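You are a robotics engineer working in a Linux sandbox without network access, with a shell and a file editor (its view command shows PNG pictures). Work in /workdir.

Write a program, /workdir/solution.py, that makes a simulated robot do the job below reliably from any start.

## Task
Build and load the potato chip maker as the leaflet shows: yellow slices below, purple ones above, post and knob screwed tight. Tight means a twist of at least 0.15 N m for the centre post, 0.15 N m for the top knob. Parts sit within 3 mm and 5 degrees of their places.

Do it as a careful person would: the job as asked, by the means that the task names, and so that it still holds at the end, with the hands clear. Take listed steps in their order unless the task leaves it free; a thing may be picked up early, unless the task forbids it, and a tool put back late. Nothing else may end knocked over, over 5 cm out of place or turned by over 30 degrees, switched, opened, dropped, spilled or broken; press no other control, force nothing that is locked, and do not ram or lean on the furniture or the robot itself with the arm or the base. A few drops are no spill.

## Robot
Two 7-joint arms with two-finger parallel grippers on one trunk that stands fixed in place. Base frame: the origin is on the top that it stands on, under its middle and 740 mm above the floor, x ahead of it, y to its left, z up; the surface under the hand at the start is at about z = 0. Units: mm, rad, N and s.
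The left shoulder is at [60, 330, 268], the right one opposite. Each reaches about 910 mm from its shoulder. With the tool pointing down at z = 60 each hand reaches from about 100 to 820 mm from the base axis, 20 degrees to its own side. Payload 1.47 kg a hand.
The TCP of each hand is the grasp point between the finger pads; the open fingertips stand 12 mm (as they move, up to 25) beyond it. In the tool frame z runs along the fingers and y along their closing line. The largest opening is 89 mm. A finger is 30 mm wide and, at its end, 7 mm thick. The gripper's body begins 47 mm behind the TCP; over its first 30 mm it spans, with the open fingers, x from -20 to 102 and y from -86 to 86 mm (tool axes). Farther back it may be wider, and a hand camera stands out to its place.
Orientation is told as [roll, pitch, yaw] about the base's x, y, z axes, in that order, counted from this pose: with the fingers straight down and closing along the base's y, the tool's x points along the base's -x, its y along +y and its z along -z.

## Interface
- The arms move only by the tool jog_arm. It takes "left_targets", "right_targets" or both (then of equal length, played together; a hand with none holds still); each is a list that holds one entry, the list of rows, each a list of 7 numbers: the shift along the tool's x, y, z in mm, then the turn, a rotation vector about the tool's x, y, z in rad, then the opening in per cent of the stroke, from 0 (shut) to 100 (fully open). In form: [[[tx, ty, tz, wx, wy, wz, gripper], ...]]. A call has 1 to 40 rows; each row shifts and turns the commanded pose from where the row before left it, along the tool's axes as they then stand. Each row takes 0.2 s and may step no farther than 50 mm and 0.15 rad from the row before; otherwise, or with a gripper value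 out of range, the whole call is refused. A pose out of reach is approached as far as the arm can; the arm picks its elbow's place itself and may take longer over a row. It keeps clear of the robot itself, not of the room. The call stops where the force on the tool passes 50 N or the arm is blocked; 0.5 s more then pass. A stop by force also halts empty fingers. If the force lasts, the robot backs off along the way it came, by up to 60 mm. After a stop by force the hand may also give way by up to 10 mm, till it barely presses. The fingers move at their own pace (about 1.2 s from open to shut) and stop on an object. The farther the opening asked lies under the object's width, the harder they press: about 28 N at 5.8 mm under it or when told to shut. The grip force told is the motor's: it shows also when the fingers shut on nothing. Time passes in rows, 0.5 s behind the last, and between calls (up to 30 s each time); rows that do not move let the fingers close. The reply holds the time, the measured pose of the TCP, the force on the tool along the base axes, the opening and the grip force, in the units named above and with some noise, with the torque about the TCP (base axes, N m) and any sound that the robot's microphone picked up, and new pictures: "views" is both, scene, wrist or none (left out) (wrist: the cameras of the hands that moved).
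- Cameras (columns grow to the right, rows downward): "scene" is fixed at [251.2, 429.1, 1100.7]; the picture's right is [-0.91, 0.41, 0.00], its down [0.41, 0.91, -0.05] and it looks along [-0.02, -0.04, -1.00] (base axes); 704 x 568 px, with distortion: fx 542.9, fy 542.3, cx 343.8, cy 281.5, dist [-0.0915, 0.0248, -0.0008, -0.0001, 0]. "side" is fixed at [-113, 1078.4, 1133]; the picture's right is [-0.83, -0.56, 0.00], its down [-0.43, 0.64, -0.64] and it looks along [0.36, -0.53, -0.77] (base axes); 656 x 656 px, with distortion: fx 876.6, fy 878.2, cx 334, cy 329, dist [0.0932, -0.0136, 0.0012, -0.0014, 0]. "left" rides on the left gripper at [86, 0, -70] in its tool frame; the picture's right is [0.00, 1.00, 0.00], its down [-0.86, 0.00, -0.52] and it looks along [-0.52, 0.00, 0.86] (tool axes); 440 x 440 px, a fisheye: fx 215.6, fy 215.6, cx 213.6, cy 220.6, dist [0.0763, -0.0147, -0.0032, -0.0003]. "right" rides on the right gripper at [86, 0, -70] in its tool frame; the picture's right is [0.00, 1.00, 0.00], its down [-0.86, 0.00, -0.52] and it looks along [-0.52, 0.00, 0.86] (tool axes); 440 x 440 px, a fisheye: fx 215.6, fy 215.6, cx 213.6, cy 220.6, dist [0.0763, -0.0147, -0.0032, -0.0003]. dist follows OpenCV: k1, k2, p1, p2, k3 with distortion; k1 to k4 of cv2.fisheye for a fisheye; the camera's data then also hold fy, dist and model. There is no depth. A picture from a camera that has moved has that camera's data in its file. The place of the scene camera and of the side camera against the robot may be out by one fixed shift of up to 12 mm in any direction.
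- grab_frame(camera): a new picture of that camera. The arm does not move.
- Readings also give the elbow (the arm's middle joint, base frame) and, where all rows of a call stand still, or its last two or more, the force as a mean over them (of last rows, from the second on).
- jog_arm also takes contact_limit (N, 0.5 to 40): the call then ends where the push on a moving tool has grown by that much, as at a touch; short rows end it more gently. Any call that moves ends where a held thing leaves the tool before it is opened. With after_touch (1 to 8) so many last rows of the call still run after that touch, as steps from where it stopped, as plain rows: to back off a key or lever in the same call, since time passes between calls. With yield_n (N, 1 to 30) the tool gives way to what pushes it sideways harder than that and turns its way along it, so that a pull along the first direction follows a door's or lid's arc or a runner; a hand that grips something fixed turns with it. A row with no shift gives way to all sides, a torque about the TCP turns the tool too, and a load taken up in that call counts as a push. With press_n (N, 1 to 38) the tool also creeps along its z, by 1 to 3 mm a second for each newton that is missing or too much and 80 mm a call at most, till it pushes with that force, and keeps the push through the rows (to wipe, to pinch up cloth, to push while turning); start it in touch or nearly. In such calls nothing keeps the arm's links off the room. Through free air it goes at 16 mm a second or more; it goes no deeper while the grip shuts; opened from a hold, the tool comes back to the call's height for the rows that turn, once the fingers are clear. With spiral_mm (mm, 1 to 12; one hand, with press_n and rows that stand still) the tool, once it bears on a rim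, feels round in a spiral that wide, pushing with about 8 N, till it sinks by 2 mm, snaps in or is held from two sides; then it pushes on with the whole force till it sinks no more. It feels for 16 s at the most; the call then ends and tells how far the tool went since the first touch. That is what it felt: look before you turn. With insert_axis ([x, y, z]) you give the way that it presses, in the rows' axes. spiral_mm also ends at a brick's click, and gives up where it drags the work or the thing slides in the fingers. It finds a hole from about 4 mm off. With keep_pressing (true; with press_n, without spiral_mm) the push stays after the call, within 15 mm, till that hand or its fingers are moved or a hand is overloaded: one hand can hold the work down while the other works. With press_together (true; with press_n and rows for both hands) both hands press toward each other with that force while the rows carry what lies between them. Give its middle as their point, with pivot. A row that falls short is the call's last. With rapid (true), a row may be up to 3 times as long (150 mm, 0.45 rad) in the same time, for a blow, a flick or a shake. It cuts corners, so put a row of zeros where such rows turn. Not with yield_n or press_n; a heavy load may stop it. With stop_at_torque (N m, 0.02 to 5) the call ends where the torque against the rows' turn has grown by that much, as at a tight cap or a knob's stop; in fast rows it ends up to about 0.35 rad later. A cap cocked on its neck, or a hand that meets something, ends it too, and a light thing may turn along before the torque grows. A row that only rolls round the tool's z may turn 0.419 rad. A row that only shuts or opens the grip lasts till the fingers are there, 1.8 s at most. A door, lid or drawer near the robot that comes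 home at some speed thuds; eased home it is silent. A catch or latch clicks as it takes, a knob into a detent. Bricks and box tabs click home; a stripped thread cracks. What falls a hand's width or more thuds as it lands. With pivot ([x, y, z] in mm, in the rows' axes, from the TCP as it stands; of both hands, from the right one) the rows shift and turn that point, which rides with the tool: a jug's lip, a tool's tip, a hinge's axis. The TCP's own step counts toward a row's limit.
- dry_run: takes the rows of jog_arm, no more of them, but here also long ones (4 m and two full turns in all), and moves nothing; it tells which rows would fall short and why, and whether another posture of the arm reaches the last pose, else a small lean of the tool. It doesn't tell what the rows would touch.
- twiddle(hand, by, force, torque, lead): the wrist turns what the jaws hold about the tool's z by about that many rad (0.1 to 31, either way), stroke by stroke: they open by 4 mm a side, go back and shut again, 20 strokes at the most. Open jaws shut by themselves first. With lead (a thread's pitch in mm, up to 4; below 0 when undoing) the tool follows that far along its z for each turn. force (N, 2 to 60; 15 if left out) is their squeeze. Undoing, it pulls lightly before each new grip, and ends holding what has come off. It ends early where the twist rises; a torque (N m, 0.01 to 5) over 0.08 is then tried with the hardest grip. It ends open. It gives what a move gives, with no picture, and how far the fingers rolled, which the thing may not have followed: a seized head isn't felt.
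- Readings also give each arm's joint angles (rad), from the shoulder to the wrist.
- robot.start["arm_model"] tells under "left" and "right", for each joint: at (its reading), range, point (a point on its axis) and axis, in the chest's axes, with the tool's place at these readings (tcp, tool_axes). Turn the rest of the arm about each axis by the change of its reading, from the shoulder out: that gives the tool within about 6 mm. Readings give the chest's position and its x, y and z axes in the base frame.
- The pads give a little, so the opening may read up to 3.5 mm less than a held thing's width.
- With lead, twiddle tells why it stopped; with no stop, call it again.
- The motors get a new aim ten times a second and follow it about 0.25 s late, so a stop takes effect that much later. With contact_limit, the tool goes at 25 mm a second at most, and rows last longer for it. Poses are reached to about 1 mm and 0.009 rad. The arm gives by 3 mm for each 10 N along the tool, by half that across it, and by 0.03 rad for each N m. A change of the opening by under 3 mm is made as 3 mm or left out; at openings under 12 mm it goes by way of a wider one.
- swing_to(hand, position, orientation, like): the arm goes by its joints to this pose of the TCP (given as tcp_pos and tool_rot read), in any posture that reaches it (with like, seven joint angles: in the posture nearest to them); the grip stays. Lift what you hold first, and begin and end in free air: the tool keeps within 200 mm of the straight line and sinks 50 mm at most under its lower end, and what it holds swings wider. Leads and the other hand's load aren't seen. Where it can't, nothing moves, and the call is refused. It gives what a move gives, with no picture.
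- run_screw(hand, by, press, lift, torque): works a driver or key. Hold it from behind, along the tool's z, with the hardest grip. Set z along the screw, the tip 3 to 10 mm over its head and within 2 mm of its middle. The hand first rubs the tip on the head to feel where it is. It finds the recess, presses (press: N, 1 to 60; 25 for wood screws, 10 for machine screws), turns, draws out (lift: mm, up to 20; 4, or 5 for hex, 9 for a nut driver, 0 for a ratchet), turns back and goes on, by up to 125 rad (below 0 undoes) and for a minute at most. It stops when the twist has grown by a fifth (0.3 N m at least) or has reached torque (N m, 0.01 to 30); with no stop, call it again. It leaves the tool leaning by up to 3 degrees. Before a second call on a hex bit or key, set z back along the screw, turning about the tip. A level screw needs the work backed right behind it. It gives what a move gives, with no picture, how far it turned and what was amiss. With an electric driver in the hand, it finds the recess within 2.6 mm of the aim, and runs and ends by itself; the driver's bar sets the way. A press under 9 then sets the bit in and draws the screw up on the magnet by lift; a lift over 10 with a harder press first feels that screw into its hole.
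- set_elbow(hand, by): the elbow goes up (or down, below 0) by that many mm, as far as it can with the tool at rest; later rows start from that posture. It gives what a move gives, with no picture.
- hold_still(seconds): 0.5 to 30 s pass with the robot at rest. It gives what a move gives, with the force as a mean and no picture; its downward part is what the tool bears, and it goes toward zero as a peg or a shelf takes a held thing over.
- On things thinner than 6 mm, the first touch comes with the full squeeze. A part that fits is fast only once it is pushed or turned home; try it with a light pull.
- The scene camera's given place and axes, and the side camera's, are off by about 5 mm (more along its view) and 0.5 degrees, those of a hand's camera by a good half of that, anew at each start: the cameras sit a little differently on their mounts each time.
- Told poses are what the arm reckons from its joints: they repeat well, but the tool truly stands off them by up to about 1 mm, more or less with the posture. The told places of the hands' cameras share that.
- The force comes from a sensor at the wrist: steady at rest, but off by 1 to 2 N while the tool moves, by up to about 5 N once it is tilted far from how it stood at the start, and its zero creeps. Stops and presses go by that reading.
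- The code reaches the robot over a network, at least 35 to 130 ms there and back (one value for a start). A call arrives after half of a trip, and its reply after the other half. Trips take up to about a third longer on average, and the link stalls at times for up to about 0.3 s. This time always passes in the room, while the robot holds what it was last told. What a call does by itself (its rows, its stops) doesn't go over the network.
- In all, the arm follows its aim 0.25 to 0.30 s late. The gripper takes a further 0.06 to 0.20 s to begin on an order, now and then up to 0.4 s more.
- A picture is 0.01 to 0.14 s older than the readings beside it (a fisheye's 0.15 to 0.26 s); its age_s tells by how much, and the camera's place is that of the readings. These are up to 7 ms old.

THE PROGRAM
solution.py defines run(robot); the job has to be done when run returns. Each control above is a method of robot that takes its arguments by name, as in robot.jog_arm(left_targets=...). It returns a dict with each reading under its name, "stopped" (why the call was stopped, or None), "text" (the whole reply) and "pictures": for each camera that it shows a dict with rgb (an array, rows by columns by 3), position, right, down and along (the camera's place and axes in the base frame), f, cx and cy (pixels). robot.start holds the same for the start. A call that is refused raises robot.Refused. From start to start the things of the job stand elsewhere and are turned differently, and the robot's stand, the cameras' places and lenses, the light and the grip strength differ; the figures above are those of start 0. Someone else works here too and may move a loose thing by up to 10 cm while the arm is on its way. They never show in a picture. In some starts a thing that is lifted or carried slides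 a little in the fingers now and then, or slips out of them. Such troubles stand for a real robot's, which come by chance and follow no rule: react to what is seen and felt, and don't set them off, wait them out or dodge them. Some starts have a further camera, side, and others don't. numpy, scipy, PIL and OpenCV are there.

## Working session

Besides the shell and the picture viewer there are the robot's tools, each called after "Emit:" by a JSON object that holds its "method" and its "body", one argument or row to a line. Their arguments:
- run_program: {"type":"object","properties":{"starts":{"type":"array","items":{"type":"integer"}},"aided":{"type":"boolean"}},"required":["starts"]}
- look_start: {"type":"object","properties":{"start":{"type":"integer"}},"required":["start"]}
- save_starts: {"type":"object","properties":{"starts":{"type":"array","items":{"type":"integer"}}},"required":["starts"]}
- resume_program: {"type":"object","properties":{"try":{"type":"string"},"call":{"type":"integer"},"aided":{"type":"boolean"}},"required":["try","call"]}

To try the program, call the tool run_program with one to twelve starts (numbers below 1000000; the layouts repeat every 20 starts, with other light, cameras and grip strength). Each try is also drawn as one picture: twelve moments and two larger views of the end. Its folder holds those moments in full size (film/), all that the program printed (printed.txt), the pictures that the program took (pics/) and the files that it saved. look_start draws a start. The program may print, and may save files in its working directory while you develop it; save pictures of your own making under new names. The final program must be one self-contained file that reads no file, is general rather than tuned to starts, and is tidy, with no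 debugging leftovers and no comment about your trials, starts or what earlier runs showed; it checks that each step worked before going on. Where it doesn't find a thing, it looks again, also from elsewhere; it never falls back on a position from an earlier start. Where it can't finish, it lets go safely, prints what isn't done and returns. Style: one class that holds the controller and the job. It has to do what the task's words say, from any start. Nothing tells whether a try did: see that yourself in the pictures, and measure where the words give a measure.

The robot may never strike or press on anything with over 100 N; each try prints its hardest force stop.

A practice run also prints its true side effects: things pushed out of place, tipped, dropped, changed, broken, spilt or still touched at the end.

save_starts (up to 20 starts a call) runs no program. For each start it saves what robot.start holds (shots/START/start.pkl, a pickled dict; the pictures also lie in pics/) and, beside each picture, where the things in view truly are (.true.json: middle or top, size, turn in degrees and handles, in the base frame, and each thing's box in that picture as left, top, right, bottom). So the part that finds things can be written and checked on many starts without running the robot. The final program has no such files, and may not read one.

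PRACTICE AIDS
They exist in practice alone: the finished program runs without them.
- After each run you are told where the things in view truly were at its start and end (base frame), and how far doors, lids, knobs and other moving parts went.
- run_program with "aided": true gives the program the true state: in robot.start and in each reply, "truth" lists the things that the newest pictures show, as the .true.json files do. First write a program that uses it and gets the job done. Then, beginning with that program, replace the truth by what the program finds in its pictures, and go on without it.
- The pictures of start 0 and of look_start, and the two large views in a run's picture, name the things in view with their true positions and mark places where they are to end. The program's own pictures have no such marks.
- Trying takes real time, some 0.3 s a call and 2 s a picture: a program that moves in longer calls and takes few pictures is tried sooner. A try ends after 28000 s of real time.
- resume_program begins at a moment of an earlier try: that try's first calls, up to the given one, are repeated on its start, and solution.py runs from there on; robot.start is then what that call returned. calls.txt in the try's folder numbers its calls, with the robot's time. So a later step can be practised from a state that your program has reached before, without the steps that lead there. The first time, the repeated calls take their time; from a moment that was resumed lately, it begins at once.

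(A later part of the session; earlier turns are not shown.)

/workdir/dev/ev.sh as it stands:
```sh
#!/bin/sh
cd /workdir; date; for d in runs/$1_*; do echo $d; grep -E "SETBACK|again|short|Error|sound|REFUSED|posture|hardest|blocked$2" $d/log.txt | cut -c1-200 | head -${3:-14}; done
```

Emit:
{"method": "run_program", "body": {
  "starts": [9,10,12,17,23,26,42,115],
  "aided": true
}}

```text
start 9: the program ran to its end; ended at 666 s after 403 calls; force stops 0; side effects: none; picture: runs/010_start9/film.png
truly, at the start (base frame, mm): drip dish middle [357.0, 194.0, 21.0], turned -19.0 degrees; slotted ring middle [270.0, -244.0, 13.0], turned -100.0 degrees; yellow potato slice middle [226.0, 488.0, 28.0], turned -101.0 degrees; yellow potato slice middle [269.0, 480.0, 28.0], turned -101.0 degrees; yellow potato slice middle [312.0, 471.0, 28.0], turned -101.0 degrees; yellow potato slice middle [355.0, 463.0, 28.0], turned -101.0 degrees; yellow potato slice middle [399.0, 455.0, 28.0], turned -101.0 degrees; yellow potato slice middle [442.0, 447.0, 28.0], turned -101.0 degrees; slotted ring middle [434.0, -183.0, 13.0], turned -100.0 degrees; purple potato slice middle [241.0, 566.0, 28.0], turned -101.0 degrees; purple potato slice middle [284.0, 558.0, 28.0], turned -101.0 degrees; purple potato slice middle [327.0, 550.0, 28.0], turned -101.0 degrees; purple potato slice middle [370.0, 542.0, 28.0], turned -101.0 degrees; purple potato slice middle [413.0, 533.0, 28.0], turned -101.0 degrees; purple potato slice middle [457.0, 525.0, 28.0], turned -101.0 degrees; centre post middle [425.0, -313.0, 49.0], turned 80.0 degrees
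truly, at the end (base frame, mm): drip dish middle [357.0, 193.0, 21.0], turned -19.0 degrees; slotted ring middle [356.0, 193.0, 95.0], turned 9.0 degrees; yellow potato slice middle [408.0, 201.0, 35.0], turned -173.0 degrees; yellow potato slice middle [389.0, 153.0, 35.0], turned 127.0 degrees; yellow potato slice middle [339.0, 147.0, 35.0], turned 67.0 degrees; yellow potato slice middle [310.0, 188.0, 35.0], turned -173.0 degrees; yellow potato slice middle [329.0, 233.0, 35.0], turned 127.0 degrees; yellow potato slice middle [378.0, 241.0, 35.0], turned -113.0 degrees; slotted ring middle [358.0, 194.0, 19.0], turned -53.0 degrees; purple potato slice middle [407.0, 201.0, 111.0], turned -171.0 degrees; purple potato slice middle [389.0, 153.0, 111.0], turned 129.0 degrees; purple potato slice middle [338.0, 144.0, 111.0], turned 68.0 degrees; purple potato slice middle [307.0, 185.0, 111.0], turned -171.0 degrees; purple potato slice middle [326.0, 230.0, 111.0], turned 129.0 degrees; purple potato slice middle [375.0, 240.0, 111.0], turned -111.0 degrees; centre post middle [357.0, 193.0, 72.0], turned 134.0 degrees

start 10: the program ran to its end; ended at 622 s after 400 calls; force stops 0; side effects: none; picture: runs/010_start10/film.png
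truly, at the start (base frame, mm): drip dish middle [288.0, 358.0, 21.0], turned 31.0 degrees; slotted ring middle [177.0, -52.0, 13.0], turned -92.0 degrees; yellow potato slice middle [165.0, 613.0, 28.0], turned -89.0 degrees; yellow potato slice middle [209.0, 614.0, 28.0], turned -89.0 degrees; yellow potato slice middle [253.0, 615.0, 28.0], turned -89.0 degrees; yellow potato slice middle [297.0, 615.0, 28.0], turned -89.0 degrees; yellow potato slice middle [341.0, 616.0, 28.0], turned -89.0 degrees; yellow potato slice middle [385.0, 617.0, 28.0], turned -89.0 degrees; slotted ring middle [331.0, 32.0, 13.0], turned -92.0 degrees; purple potato slice middle [164.0, 693.0, 28.0], turned -89.0 degrees; purple potato slice middle [208.0, 694.0, 28.0], turned -89.0 degrees; purple potato slice middle [252.0, 695.0, 28.0], turned -89.0 degrees; purple potato slice middle [296.0, 695.0, 28.0], turned -89.0 degrees; purple potato slice middle [340.0, 696.0, 28.0], turned -89.0 degrees; purple potato slice middle [384.0, 697.0, 28.0], turned -89.0 degrees; centre post middle [340.0, -99.0, 49.0], turned 88.0 degrees
truly, at the end (base frame, mm): drip dish middle [288.0, 356.0, 21.0], turned 30.0 degrees; slotted ring middle [288.0, 357.0, 95.0], turned -64.0 degrees; yellow potato slice middle [330.0, 388.0, 35.0], turned -144.0 degrees; yellow potato slice middle [337.0, 337.0, 35.0], turned 157.0 degrees; yellow potato slice middle [293.0, 306.0, 35.0], turned 98.0 degrees; yellow potato slice middle [251.0, 328.0, 35.0], turned -143.0 degrees; yellow potato slice middle [242.0, 378.0, 35.0], turned 157.0 degrees; yellow potato slice middle [283.0, 408.0, 35.0], turned -83.0 degrees; slotted ring middle [289.0, 357.0, 19.0], turned -23.0 degrees; purple potato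 slice middle [340.0, 354.0, 111.0], turned 176.0 degrees; purple potato slice middle [311.0, 311.0, 111.0], turned 115.0 degrees; purple potato slice middle [257.0, 316.0, 111.0], turned -125.0 degrees; purple potato slice middle [237.0, 361.0, 111.0], turned 176.0 degrees; purple potato slice middle [267.0, 402.0, 111.0], turned 117.0 degrees; purple potato slice middle [315.0, 400.0, 111.0], turned -125.0 degrees; centre post middle [288.0, 356.0, 73.0], turned 141.0 degrees

start 12: the program ran to its end; ended at 647 s after 418 calls; force stops 0; side effects: none; picture: runs/010_start12/film.png
truly, at the start (base frame, mm): drip dish middle [328.0, 284.0, 21.0], turned 170.0 degrees; slotted ring middle [267.0, -201.0, 13.0], turned -97.0 degrees; yellow potato slice middle [232.0, 568.0, 28.0], turned -96.0 degrees; yellow potato slice middle [276.0, 563.0, 28.0], turned -96.0 degrees; yellow potato slice middle [320.0, 559.0, 28.0], turned -96.0 degrees; yellow potato slice middle [364.0, 554.0, 28.0], turned -96.0 degrees; yellow potato slice middle [407.0, 550.0, 28.0], turned -96.0 degrees; yellow potato slice middle [451.0, 546.0, 28.0], turned -96.0 degrees; slotted ring middle [426.0, -129.0, 13.0], turned -97.0 degrees; purple potato slice middle [240.0, 647.0, 28.0], turned -96.0 degrees; purple potato slice middle [284.0, 643.0, 28.0], turned -96.0 degrees; purple potato slice middle [328.0, 638.0, 28.0], turned -96.0 degrees; purple potato slice middle [372.0, 634.0, 28.0], turned -96.0 degrees; purple potato slice middle [415.0, 630.0, 28.0], turned -96.0 degrees; purple potato slice middle [459.0, 625.0, 28.0], turned -96.0 degrees; centre post middle [426.0, -260.0, 49.0], turned 83.0 degrees
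truly, at the end (base frame, mm): drip dish middle [327.0, 283.0, 21.0], turned 171.0 degrees; slotted ring middle [326.0, 284.0, 95.0], turned -38.0 degrees; yellow potato slice middle [376.0, 300.0, 35.0], turned -157.0 degrees; yellow potato slice middle [366.0, 250.0, 35.0], turned 143.0 degrees; yellow potato slice middle [321.0, 234.0, 35.0], turned 82.0 degrees; yellow potato slice middle [282.0, 266.0, 35.0], turned -158.0 degrees; yellow potato slice middle [287.0, 312.0, 35.0], turned 143.0 degrees; yellow potato slice middle [333.0, 333.0, 35.0], turned -99.0 degrees; slotted ring middle [328.0, 284.0, 19.0], turned -38.0 degrees; purple potato slice middle [374.0, 304.0, 111.0], turned -159.0 degrees; purple potato slice middle [365.0, 254.0, 111.0], turned 142.0 degrees; purple potato slice middle [319.0, 234.0, 111.0], turned 82.0 degrees; purple potato slice middle [278.0, 265.0, 111.0], turned -158.0 degrees; purple potato slice middle [287.0, 314.0, 111.0], turned 142.0 degrees; purple potato slice middle [333.0, 335.0, 111.0], turned -99.0 degrees; centre post middle [327.0, 283.0, 72.0], turned 138.0 degrees

start 17: the program ran to its end; ended at 702 s after 429 calls; force stops 0; side effects: none; picture: runs/010_start17/film.png
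truly, at the start (base frame, mm): drip dish middle [362.0, -145.0, 21.0], turned -93.0 degrees; slotted ring middle [225.0, -593.0, 13.0], turned -83.0 degrees; yellow potato slice middle [232.0, 170.0, 28.0], turned -99.0 degrees; yellow potato slice middle [276.0, 163.0, 28.0], turned -99.0 degrees; yellow potato slice middle [319.0, 156.0, 28.0], turned -99.0 degrees; yellow potato slice middle [363.0, 149.0, 28.0], turned -99.0 degrees; yellow potato slice middle [406.0, 142.0, 28.0], turned -99.0 degrees; yellow potato slice middle [450.0, 135.0, 28.0], turned -99.0 degrees; slotted ring middle [363.0, -486.0, 13.0], turned -83.0 degrees; purple potato slice middle [245.0, 249.0, 28.0], turned -99.0 degrees; purple potato slice middle [289.0, 242.0, 28.0], turned -99.0 degrees; purple potato slice middle [332.0, 235.0, 28.0], turned -99.0 degrees; purple potato slice middle [375.0, 228.0, 28.0], turned -99.0 degrees; purple potato slice middle [419.0, 221.0, 28.0], turned -99.0 degrees; purple potato slice middle [462.0, 214.0, 28.0], turned -99.0 degrees; centre post middle [393.0, -613.0, 49.0], turned 97.0 degrees
truly, at the end (base frame, mm): drip dish middle [361.0, -145.0, 21.0], turned -93.0 degrees; slotted ring middle [361.0, -144.0, 95.0], turned -153.0 degrees; yellow potato slice middle [402.0, -119.0, 35.0], turned 32.0 degrees; yellow potato slice middle [404.0, -166.0, 35.0], turned -28.0 degrees; yellow potato slice middle [363.0, -193.0, 35.0], turned -87.0 degrees; yellow potato slice middle [318.0, -173.0, 35.0], turned 33.0 degrees; yellow potato slice middle [316.0, -121.0, 35.0], turned -27.0 degrees; yellow potato slice middle [359.0, -93.0, 35.0], turned -87.0 degrees; slotted ring middle [361.0, -145.0, 19.0], turned 33.0 degrees;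 purple potato slice middle [404.0, -123.0, 111.0], turned 27.0 degrees; purple potato slice middle [401.0, -171.0, 111.0], turned -33.0 degrees; purple potato slice middle [357.0, -192.0, 111.0], turned -94.0 degrees; purple potato slice middle [315.0, -165.0, 111.0], turned 28.0 degrees; purple potato slice middle [318.0, -116.0, 111.0], turned -34.0 degrees; purple potato slice middle [364.0, -96.0, 111.0], turned -93.0 degrees; centre post middle [361.0, -145.0, 73.0], turned 150.0 degrees

start 23: the program ran to its end; ended at 635 s after 405 calls; force stops 0; side effects: none; picture: runs/010_start23/film.png
truly, at the start (base frame, mm): drip dish middle [284.0, 331.0, 21.0], turned -132.0 degrees; slotted ring middle [181.0, -161.0, 13.0], turned -89.0 degrees; yellow potato slice middle [178.0, 624.0, 28.0], turned -96.0 degrees; yellow potato slice middle [222.0, 619.0, 28.0], turned -96.0 degrees; yellow potato slice middle [265.0, 615.0, 28.0], turned -96.0 degrees; yellow potato slice middle [309.0, 610.0, 28.0], turned -96.0 degrees; yellow potato slice middle [353.0, 606.0, 28.0], turned -96.0 degrees; yellow potato slice middle [397.0, 601.0, 28.0], turned -96.0 degrees; slotted ring middle [329.0, -68.0, 13.0], turned -89.0 degrees; purple potato slice middle [186.0, 704.0, 28.0], turned -96.0 degrees; purple potato slice middle [230.0, 699.0, 28.0], turned -96.0 degrees; purple potato slice middle [274.0, 694.0, 28.0], turned -96.0 degrees; purple potato slice middle [317.0, 690.0, 28.0], turned -96.0 degrees; purple potato slice middle [361.0, 685.0, 28.0], turned -96.0 degrees; purple potato slice middle [405.0, 681.0, 28.0], turned -96.0 degrees; centre post middle [346.0, -198.0, 49.0], turned 91.0 degrees
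truly, at the end (base frame, mm): drip dish middle [284.0, 330.0, 21.0], turned -132.0 degrees; slotted ring middle [284.0, 331.0, 95.0], turned -23.0 degrees; yellow potato slice middle [330.0, 305.0, 35.0], turned 151.0 degrees; yellow potato slice middle [287.0, 279.0, 35.0], turned 91.0 degrees; yellow potato slice middle [241.0, 303.0, 35.0], turned -149.0 degrees; yellow potato slice middle [240.0, 355.0, 35.0], turned 151.0 degrees; yellow potato slice middle [284.0, 380.0, 35.0], turned -88.0 degrees; yellow potato slice middle [328.0, 356.0, 35.0], turned -149.0 degrees; slotted ring middle [285.0, 330.0, 19.0], turned -29.0 degrees; purple potato slice middle [330.0, 312.0, 111.0], turned 157.0 degrees; purple potato slice middle [291.0, 281.0, 111.0], turned 99.0 degrees; purple potato slice middle [244.0, 303.0, 111.0], turned -144.0 degrees; purple potato slice middle [240.0, 352.0, 111.0], turned 156.0 degrees; purple potato slice middle [277.0, 381.0, 111.0], turned -83.0 degrees; purple potato slice middle [325.0, 361.0, 111.0], turned -143.0 degrees; top knob middle [284.0, 330.0, 121.0], turned -16.0 degrees

start 26: the program ran to its end; ended at 665 s after 416 calls; force stops 0; side effects: none; picture: runs/010_start26/film.png
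truly, at the start (base frame, mm): drip dish middle [289.0, -122.0, 21.0], turned 165.0 degrees; slotted ring middle [158.0, -586.0, 13.0], turned -104.0 degrees; yellow potato slice middle [190.0, 77.0, 28.0], turned -92.0 degrees; yellow potato slice middle [234.0, 75.0, 28.0], turned -92.0 degrees; yellow potato slice middle [278.0, 74.0, 28.0], turned -92.0 degrees; yellow potato slice middle [322.0, 73.0, 28.0], turned -92.0 degrees; yellow potato slice middle [366.0, 72.0, 28.0], turned -92.0 degrees; yellow potato slice middle [410.0, 70.0, 28.0], turned -92.0 degrees; slotted ring middle [325.0, -535.0, 13.0], turned -104.0 degrees; purple potato slice middle [192.0, 157.0, 28.0], turned -92.0 degrees; purple potato slice middle [236.0, 155.0, 28.0], turned -92.0 degrees; purple potato slice middle [280.0, 154.0, 28.0], turned -92.0 degrees; purple potato slice middle [324.0, 153.0, 28.0], turned -92.0 degrees; purple potato slice middle [368.0, 152.0, 28.0], turned -92.0 degrees; purple potato slice middle [412.0, 150.0, 28.0], turned -92.0 degrees; centre post middle [308.0, -665.0, 49.0], turned 76.0 degrees
truly, at the end (base frame, mm): drip dish middle [289.0, -123.0, 21.0], turned 165.0 degrees; slotted ring middle [288.0, -123.0, 95.0], turned 52.0 degrees; yellow potato slice middle [333.0, -101.0, 35.0], turned 28.0 degrees; yellow potato slice middle [332.0, -151.0, 35.0], turned -34.0 degrees; yellow potato slice middle [286.0, -170.0, 35.0], turned -94.0 degrees; yellow potato slice middle [243.0, -145.0, 35.0], turned 26.0 degrees; yellow potato slice middle [248.0, -94.0, 35.0], turned -34.0 degrees; yellow potato slice middle [293.0, -71.0, 35.0], turned -94.0 degrees; slotted ring middle [289.0, -122.0, 19.0], turned -34.0 degrees; purple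 potato slice middle [270.0, -77.0, 111.0], turned -69.0 degrees; purple potato slice middle [318.0, -85.0, 111.0], turned 51.0 degrees; purple potato slice middle [336.0, -129.0, 111.0], turned -9.0 degrees; purple potato slice middle [306.0, -168.0, 111.0], turned -68.0 degrees; purple potato slice middle [258.0, -160.0, 111.0], turned 52.0 degrees; purple potato slice middle [237.0, -117.0, 111.0], turned -9.0 degrees; centre post middle [289.0, -123.0, 73.0], turned 151.0 degrees

start 42: the program ran to its end; ended at 672 s after 412 calls; force stops 0; side effects: none; picture: runs/010_start42/film.png
truly, at the start (base frame, mm): drip dish middle [326.0, -33.0, 21.0], turned -166.0 degrees; slotted ring middle [243.0, -446.0, 13.0], turned -79.0 degrees; yellow potato slice middle [217.0, 248.0, 28.0], turned -85.0 degrees; yellow potato slice middle [261.0, 252.0, 28.0], turned -85.0 degrees; yellow potato slice middle [305.0, 256.0, 28.0], turned -85.0 degrees; yellow potato slice middle [349.0, 259.0, 28.0], turned -85.0 degrees; yellow potato slice middle [393.0, 263.0, 28.0], turned -85.0 degrees; yellow potato slice middle [437.0, 267.0, 28.0], turned -85.0 degrees; slotted ring middle [373.0, -329.0, 13.0], turned -79.0 degrees; purple potato slice middle [211.0, 328.0, 28.0], turned -85.0 degrees; purple potato slice middle [254.0, 332.0, 28.0], turned -85.0 degrees; purple potato slice middle [298.0, 335.0, 28.0], turned -85.0 degrees; purple potato slice middle [342.0, 339.0, 28.0], turned -85.0 degrees; purple potato slice middle [386.0, 343.0, 28.0], turned -85.0 degrees; purple potato slice middle [430.0, 346.0, 28.0], turned -85.0 degrees; centre post middle [412.0, -453.0, 49.0], turned 101.0 degrees
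truly, at the end (base frame, mm): drip dish middle [327.0, -34.0, 21.0], turned -166.0 degrees; slotted ring middle [327.0, -34.0, 95.0], turned -23.0 degrees; yellow potato slice middle [372.0, -52.0, 35.0], turned -23.0 degrees; yellow potato slice middle [332.0, -83.0, 35.0], turned -83.0 degrees; yellow potato slice middle [285.0, -63.0, 35.0], turned 36.0 degrees; yellow potato slice middle [281.0, -12.0, 35.0], turned -24.0 degrees; yellow potato slice middle [321.0, 18.0, 35.0], turned -84.0 degrees; yellow potato slice middle [367.0, -3.0, 35.0], turned 36.0 degrees; slotted ring middle [327.0, -33.0, 19.0], turned -24.0 degrees; purple potato slice middle [334.0, -85.0, 111.0], turned 98.0 degrees; purple potato slice middle [287.0, -65.0, 111.0], turned 37.0 degrees; purple potato slice middle [279.0, -14.0, 111.0], turned -23.0 degrees; purple potato slice middle [321.0, 17.0, 111.0], turned -82.0 degrees; purple potato slice middle [366.0, -5.0, 111.0], turned 38.0 degrees; purple potato slice middle [423.0, 274.0, 19.0], turned -68.0 degrees; centre post middle [327.0, -34.0, 73.0], turned 170.0 degrees
CRASH File "solution.py", line 962, in put_slice
    self.take_slice(colour)
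    ~~~~~~~~~~~~~~~^^^^^^^^
  File "solution.py", line 943, in take_slice
    k = min((k for k in self.stock if self.stock[k] == colour), key=lambda k: -apply(rack, RACK_SLOTS[k])[0])
ValueError: min() iterable argument is empty

start 115: the program ran to its end; ended at 624 s after 407 calls; force stops 0; side effects: none; picture: runs/010_start115/film.png
truly, at the start (base frame, mm): drip dish middle [348.0, 321.0, 21.0], turned -76.0 degrees; slotted ring middle [248.0, -60.0, 13.0], turned -92.0 degrees; yellow potato slice middle [234.0, 613.0, 28.0], turned -97.0 degrees; yellow potato slice middle [278.0, 608.0, 28.0], turned -97.0 degrees; yellow potato slice middle [322.0, 602.0, 28.0], turned -97.0 degrees; yellow potato slice middle [365.0, 597.0, 28.0], turned -97.0 degrees; yellow potato slice middle [409.0, 592.0, 28.0], turned -97.0 degrees; yellow potato slice middle [453.0, 587.0, 28.0], turned -97.0 degrees; slotted ring middle [402.0, 25.0, 13.0], turned -92.0 degrees; purple potato slice middle [244.0, 692.0, 28.0], turned -97.0 degrees; purple potato slice middle [287.0, 687.0, 28.0], turned -97.0 degrees; purple potato slice middle [331.0, 682.0, 28.0], turned -97.0 degrees; purple potato slice middle [375.0, 677.0, 28.0], turned -97.0 degrees; purple potato slice middle [419.0, 671.0, 28.0], turned -97.0 degrees; purple potato slice middle [462.0, 666.0, 28.0], turned -97.0 degrees; centre post middle [412.0, -105.0, 49.0], turned 88.0 degrees
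truly, at the end (base frame, mm): drip dish middle [347.0, 321.0, 21.0], turned -76.0 degrees; slotted ring middle [346.0, 321.0, 95.0], turned -19.0 degrees; yellow potato slice middle [392.0, 346.0, 35.0], turned -150.0 degrees; yellow potato slice middle [392.0, 296.0, 35.0], turned 150.0 degrees; yellow potato slice middle [348.0, 271.0, 35.0], turned 90.0 degrees; yellow potato slice middle [306.0, 298.0, 35.0], turned -150.0 degrees; yellow potato slice middle [307.0, 346.0, 35.0], turned 150.0 degrees; yellow potato slice middle [349.0, 372.0, 35.0], turned -90.0 degrees; slotted ring middle [348.0, 321.0, 19.0], turned -30.0 degrees; purple potato slice middle [384.0, 354.0, 111.0], turned -140.0 degrees; purple potato slice middle [393.0, 307.0, 111.0], turned 160.0 degrees; purple potato slice middle [353.0, 272.0, 111.0], turned 102.0 degrees; purple potato slice middle [308.0, 288.0, 111.0], turned -139.0 degrees; purple potato slice middle [300.0, 336.0, 111.0], turned 161.0 degrees; purple potato slice middle [339.0, 372.0, 111.0], turned -78.0 degrees; centre post middle [347.0, 321.0, 73.0], turned 128.0 degrees
```

```bash
cd /workdir && dev/ev.sh 010
```

```text
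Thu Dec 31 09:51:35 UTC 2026
runs/010_start10
[288 465.2] see ring again 1 [289.4 356.2  86.3] 55.0 0.91 0.81 0.53
[379 591.6] see ring again 1 [288.2 357.6  86.3] 55.0 0.69 0.62 0.38
[397 616.5] see ring again 1 [288.  357.3  86.3] 56.2 0.66 0.6 0.39
runs/010_start115
[223 339.1] see ring again 1 [348.7 322.   86. ] 97.5 0.88 0.85 0.53
[378 584.0] see ring again 1 [346.7 322.3  86. ] 100.0 0.63 0.71 0.43
[386 596.7] SETBACK the purple slipped out of the fingers
runs/010_start12
[129 180.1] see ring again 0 [326.9 284.4  10. ] 80.3 0.68 0.73 0.53
[234 360.5] SETBACK the fingers missed the knob
[345 551.2] again rack [(array([344.8, 599.1,   0.3]), 0.82, 0.83)]
runs/010_start17
[19 36.1] SETBACK the ring slipped out of the fingers
[242 399.1] see ring again 1 [ 360.1 -144.2   86.3] 101.1 0.89 0.87 0.8
[313 536.3] see ring again 1 [ 360.3 -145.3   86.3] 87.4 0.87 0.83 0.57
[426 696.7] see ring again 1 [ 360.8 -144.    86. ] 87.0 0.65 0.64 0.46
runs/010_start23
[133 192.7] see ring again 0 [284.6 331.4  10. ] 31.2 0.63 0.69 0.48
[221 347.0] see ring again 1 [284.6 331.4  86.2] 30.1 0.88 0.62 0.37
[292 478.5] see ring again 1 [285.1 330.   86.2] 36.9 0.92 0.82 0.6
runs/010_start26
[41 69.8] posture [ 1.05  0.01  0.    2.11 -0.    1.02 -0.59] [0.77, 0.009, 0.278, 2.115, -0.005, 1.016, -0.583]
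[60 96.2] posture [1.15 0.01 0.   2.12 0.   1.02 0.57] [0.888, 0.012, 0.269, 2.112, -0.003, 1.021, 0.565]
[136 199.8] see ring again 0 [ 287.6 -121.2   10.1] 86.3 0.58 0.65 0.5
[304 502.9] see ring again 1 [ 287.8 -122.9   86.3] 171.1 0.86 0.84 0.59
[316 522.8] posture [ 1.19  0.06  0.    2.05 -0.    1.03  1.04] [0.949, 0.063, 0.244, 2.053, -0.017, 1.028, 1.049]
[378 610.2] see ring again 1 [ 288.2 -122.5   86. ] 170.8 0.72 0.68 0.49
runs/010_start42
[40 70.5] SETBACK the yellow slipped out of the fingers
[49 85.3] posture [ 0.83 -0.03  0.    2.16 -0.    1.01  1.46] [0.607, -0.03, 0.218, 2.157, 0.007, 1.012, 1.456]
[220 363.0] again ring [(array([ 323.4, -416.2,    4.4]), 1.0, 0.78)]
[321 541.9] posture [ 0.83 -0.02  0.    2.15  0.    1.01  1.47] [0.171, -0.234, 0.014, 2.363, -0.003, 1.007, -0.756]
[321 541.9] SETBACK the purple slipped out of the fingers
ValueError: min() iterable argument is empty
runs/010_start9
[101 153.1] see ring again 0 [359.1 194.6  10.3] 67.2 0.7 0.72 0.44
[220 362.4] posture [1.12 0.1  0.   2.   0.   1.04 1.57] [0.956, 0.106, 0.164, 1.998, -0.017, 1.038, 1.581]
[376 627.4] see ring again 1 [356.  193.   86.4] 68.8 0.6 0.71 0.42
```

```bash
cd /workdir/dev; wc -l *.py *.sh; cat p1_head.py
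```

```text
   51 ba.py
   44 base.py
   33 cam.py
   30 e1.py
   24 e2.py
   38 e3.py
   27 e4.py
   35 fing.py
   42 lib.py
  126 p1_head.py
  415 p2_vis.py
  516 p3_job.py
   34 p4_dev.py
   15 sheet.py
   12 sl.py
   15 t1.py
   26 t2.py
   18 t3.py
    6 t4.py
   14 t5.py
    7 t6.py
   22 x1.py
    2 ev.sh
    2 mk.sh
 1554 total
"""Builds and loads the potato chip maker in the order of its leaflet.

Ring onto the dish's stud, six yellow slices, centre post, second ring, knob, six
purple slices. Things are located by fitting their outlines to the hand cameras'
pictures, and each camera is calibrated on the fingers that it sees. A pose is a
pair (position, rotation matrix) in the base frame. Units: mm, rad, N and N m.
"""
from functools import partial
from types import SimpleNamespace

import cv2
import numpy as np
from scipy.spatial.transform import Rotation

# The parts. Heights count from a part's foot; a slice's pose is that of its middle.
DISH_R, DISH_RIM, DISH_FLOOR = 95.0, 19.7, 10.0
STUD_R, STUD_H, PITCH = 4.0, 31.0, 3.0
RING_R, PLATE_H, HUB_R, HUB_H, BORE_R = 76.0, 3.0, 15.0, 18.0, 4.5
SLOT_AT, SLOT_H, DRAIN_AT, DRAIN_R = 50.0, 16.0, 55.0, 3.8
POST_R, POST_H, KNOB_R, KNOB_H = 13.3, 58.0, 13.8, 27.0
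SLICE_R, SLICE_T = 22.0, 3.0
RACK_HALF, RACK_H, RACK_SLICE_Z = (79.3, 134.0), 18.0, 28.0
RACK_SLOTS = np.array([[x, 44.0 * (k - 2.5), RACK_SLICE_Z] for x in (-40, 40) for k in range(6)])
SIXTH = np.pi / 3

# The robot.
HANDS = ("left", "right")
SHOULDER = {"left": np.array([60.0, 330.0, 268.0]), "right": np.array([60.0, -330.0, 268.0])}
STROKE = 88.8
UP = np.array([0.0, 0.0, 1.0])
DOWN = np.diag([-1.0, 1.0, -1.0])
CAMERA = (np.array([86.0, 0.0, -70.0]),
          Rotation.from_matrix([[0, -0.8557, -0.5174], [1, 0, 0], [0, -0.5174, 0.8557]]).as_matrix())


# ---------------------------------------------------------------- geometry

def wrap(angle, period=2 * np.pi):
    return (angle + period / 2) % period - period / 2


def heading(angle):
    return np.stack([np.cos(angle), np.sin(angle), np.zeros_like(angle)], -1)


def bearing(vector):
    return float(np.arctan2(vector[1], vector[0]))


def flat(vector):
    """The level length of a vector."""
    return float(np.hypot(vector[0], vector[1]))


def at_height(point, z):
    return np.array([point[0], point[1], z], float)


def turned(rotvec):
    return Rotation.from_rotvec(rotvec).as_matrix()


def turn_between(first, second):
    """The rotation vector, in the first one's axes, that leads to the second."""
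    return Rotation.from_matrix(first.T @ second).as_rotvec()


def slant(axis):
    """The angle between a direction and the vertical."""
    return float(np.arctan2(flat(axis), axis[2]))


def compose(first, second):
    return first[0] + first[1] @ second[0], first[1] @ second[1]


def invert(pose):
    return -pose[1].T @ pose[0], pose[1].T


def apply(pose, points):
    return pose[0] + np.asarray(points, float) @ pose[1].T


def raised(pose, by):
    return pose[0] + by * UP, pose[1]


def upright(point, yaw=0.0):
    return np.asarray(point, float), turned(yaw * UP)


def tool_axes(yaw, lean=0.0):
    """Fingers down with the camera looking along yaw; lean raises the camera's side."""
    return Rotation.from_euler("ZY", [yaw, lean]).as_matrix() @ DOWN


def tip_length(width):
    """How far the fingertips stand beyond the TCP at this opening."""
    return float(np.sqrt(54.7 ** 2 - (35 - (STROKE - width) / 2) ** 2) - 29.4)



def joint_angles(model, chest, poses):
    """An arm's elbow-up joint angles for tool poses; NaN for those out of its reach."""
    at, axes, points = (np.array(model[key], float) for key in ("at", "axis", "point"))
    targets, rotations = (np.array(column) for column in zip(*poses))
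    out = targets - chest - points[0]
    azimuth = np.arctan2(out[:, 1], out[:, 0])
    roll = wrap(np.arctan2(rotations[:, 1, 0], rotations[:, 0, 0]) - azimuth)
    angles = np.tile([0, 0, 0, 2.2, 0, 0.9, 0], (len(poses), 1))
    angles[:, 0], angles[:, 6] = azimuth * axes[0, 2], -roll * axes[0, 2]
    for _ in range(40):
        frame, origin, lines = np.tile(np.eye(3), (len(poses), 1, 1)), np.tile(chest, (len(poses), 1)), []
        for joint in range(7):
            axis, point = frame @ axes[joint], frame @ points[joint] + origin
            frame = turned(axis * (angles[:, [joint]] - at[joint])) @ frame
            origin = point - frame @ points[joint]
            lines.append((axis * (joint != 2), point))
        tcp = frame @ np.array(model["tcp"]) + origin
        turns = Rotation.from_matrix(rotations @ np.array(model["tool_axes"]) @ frame.swapaxes(1, 2)).as_rotvec()
        miss = np.hstack([(targets - tcp) / 200, turns])
        slopes = np.stack([np.hstack([np.cross(axis, tcp - point) / 200, axis]) for axis, point in lines], 1)
        steps = np.linalg.solve(slopes @ slopes.swapaxes(1, 2) + 0.003 * np.eye(7), slopes @ miss[..., None])[..., 0]
        angles += steps / np.maximum(1, np.abs(steps).max(1, keepdims=True) / 0.25)
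    return np.where(np.abs(miss).max(1, keepdims=True) < 0.005, angles, np.nan)
```

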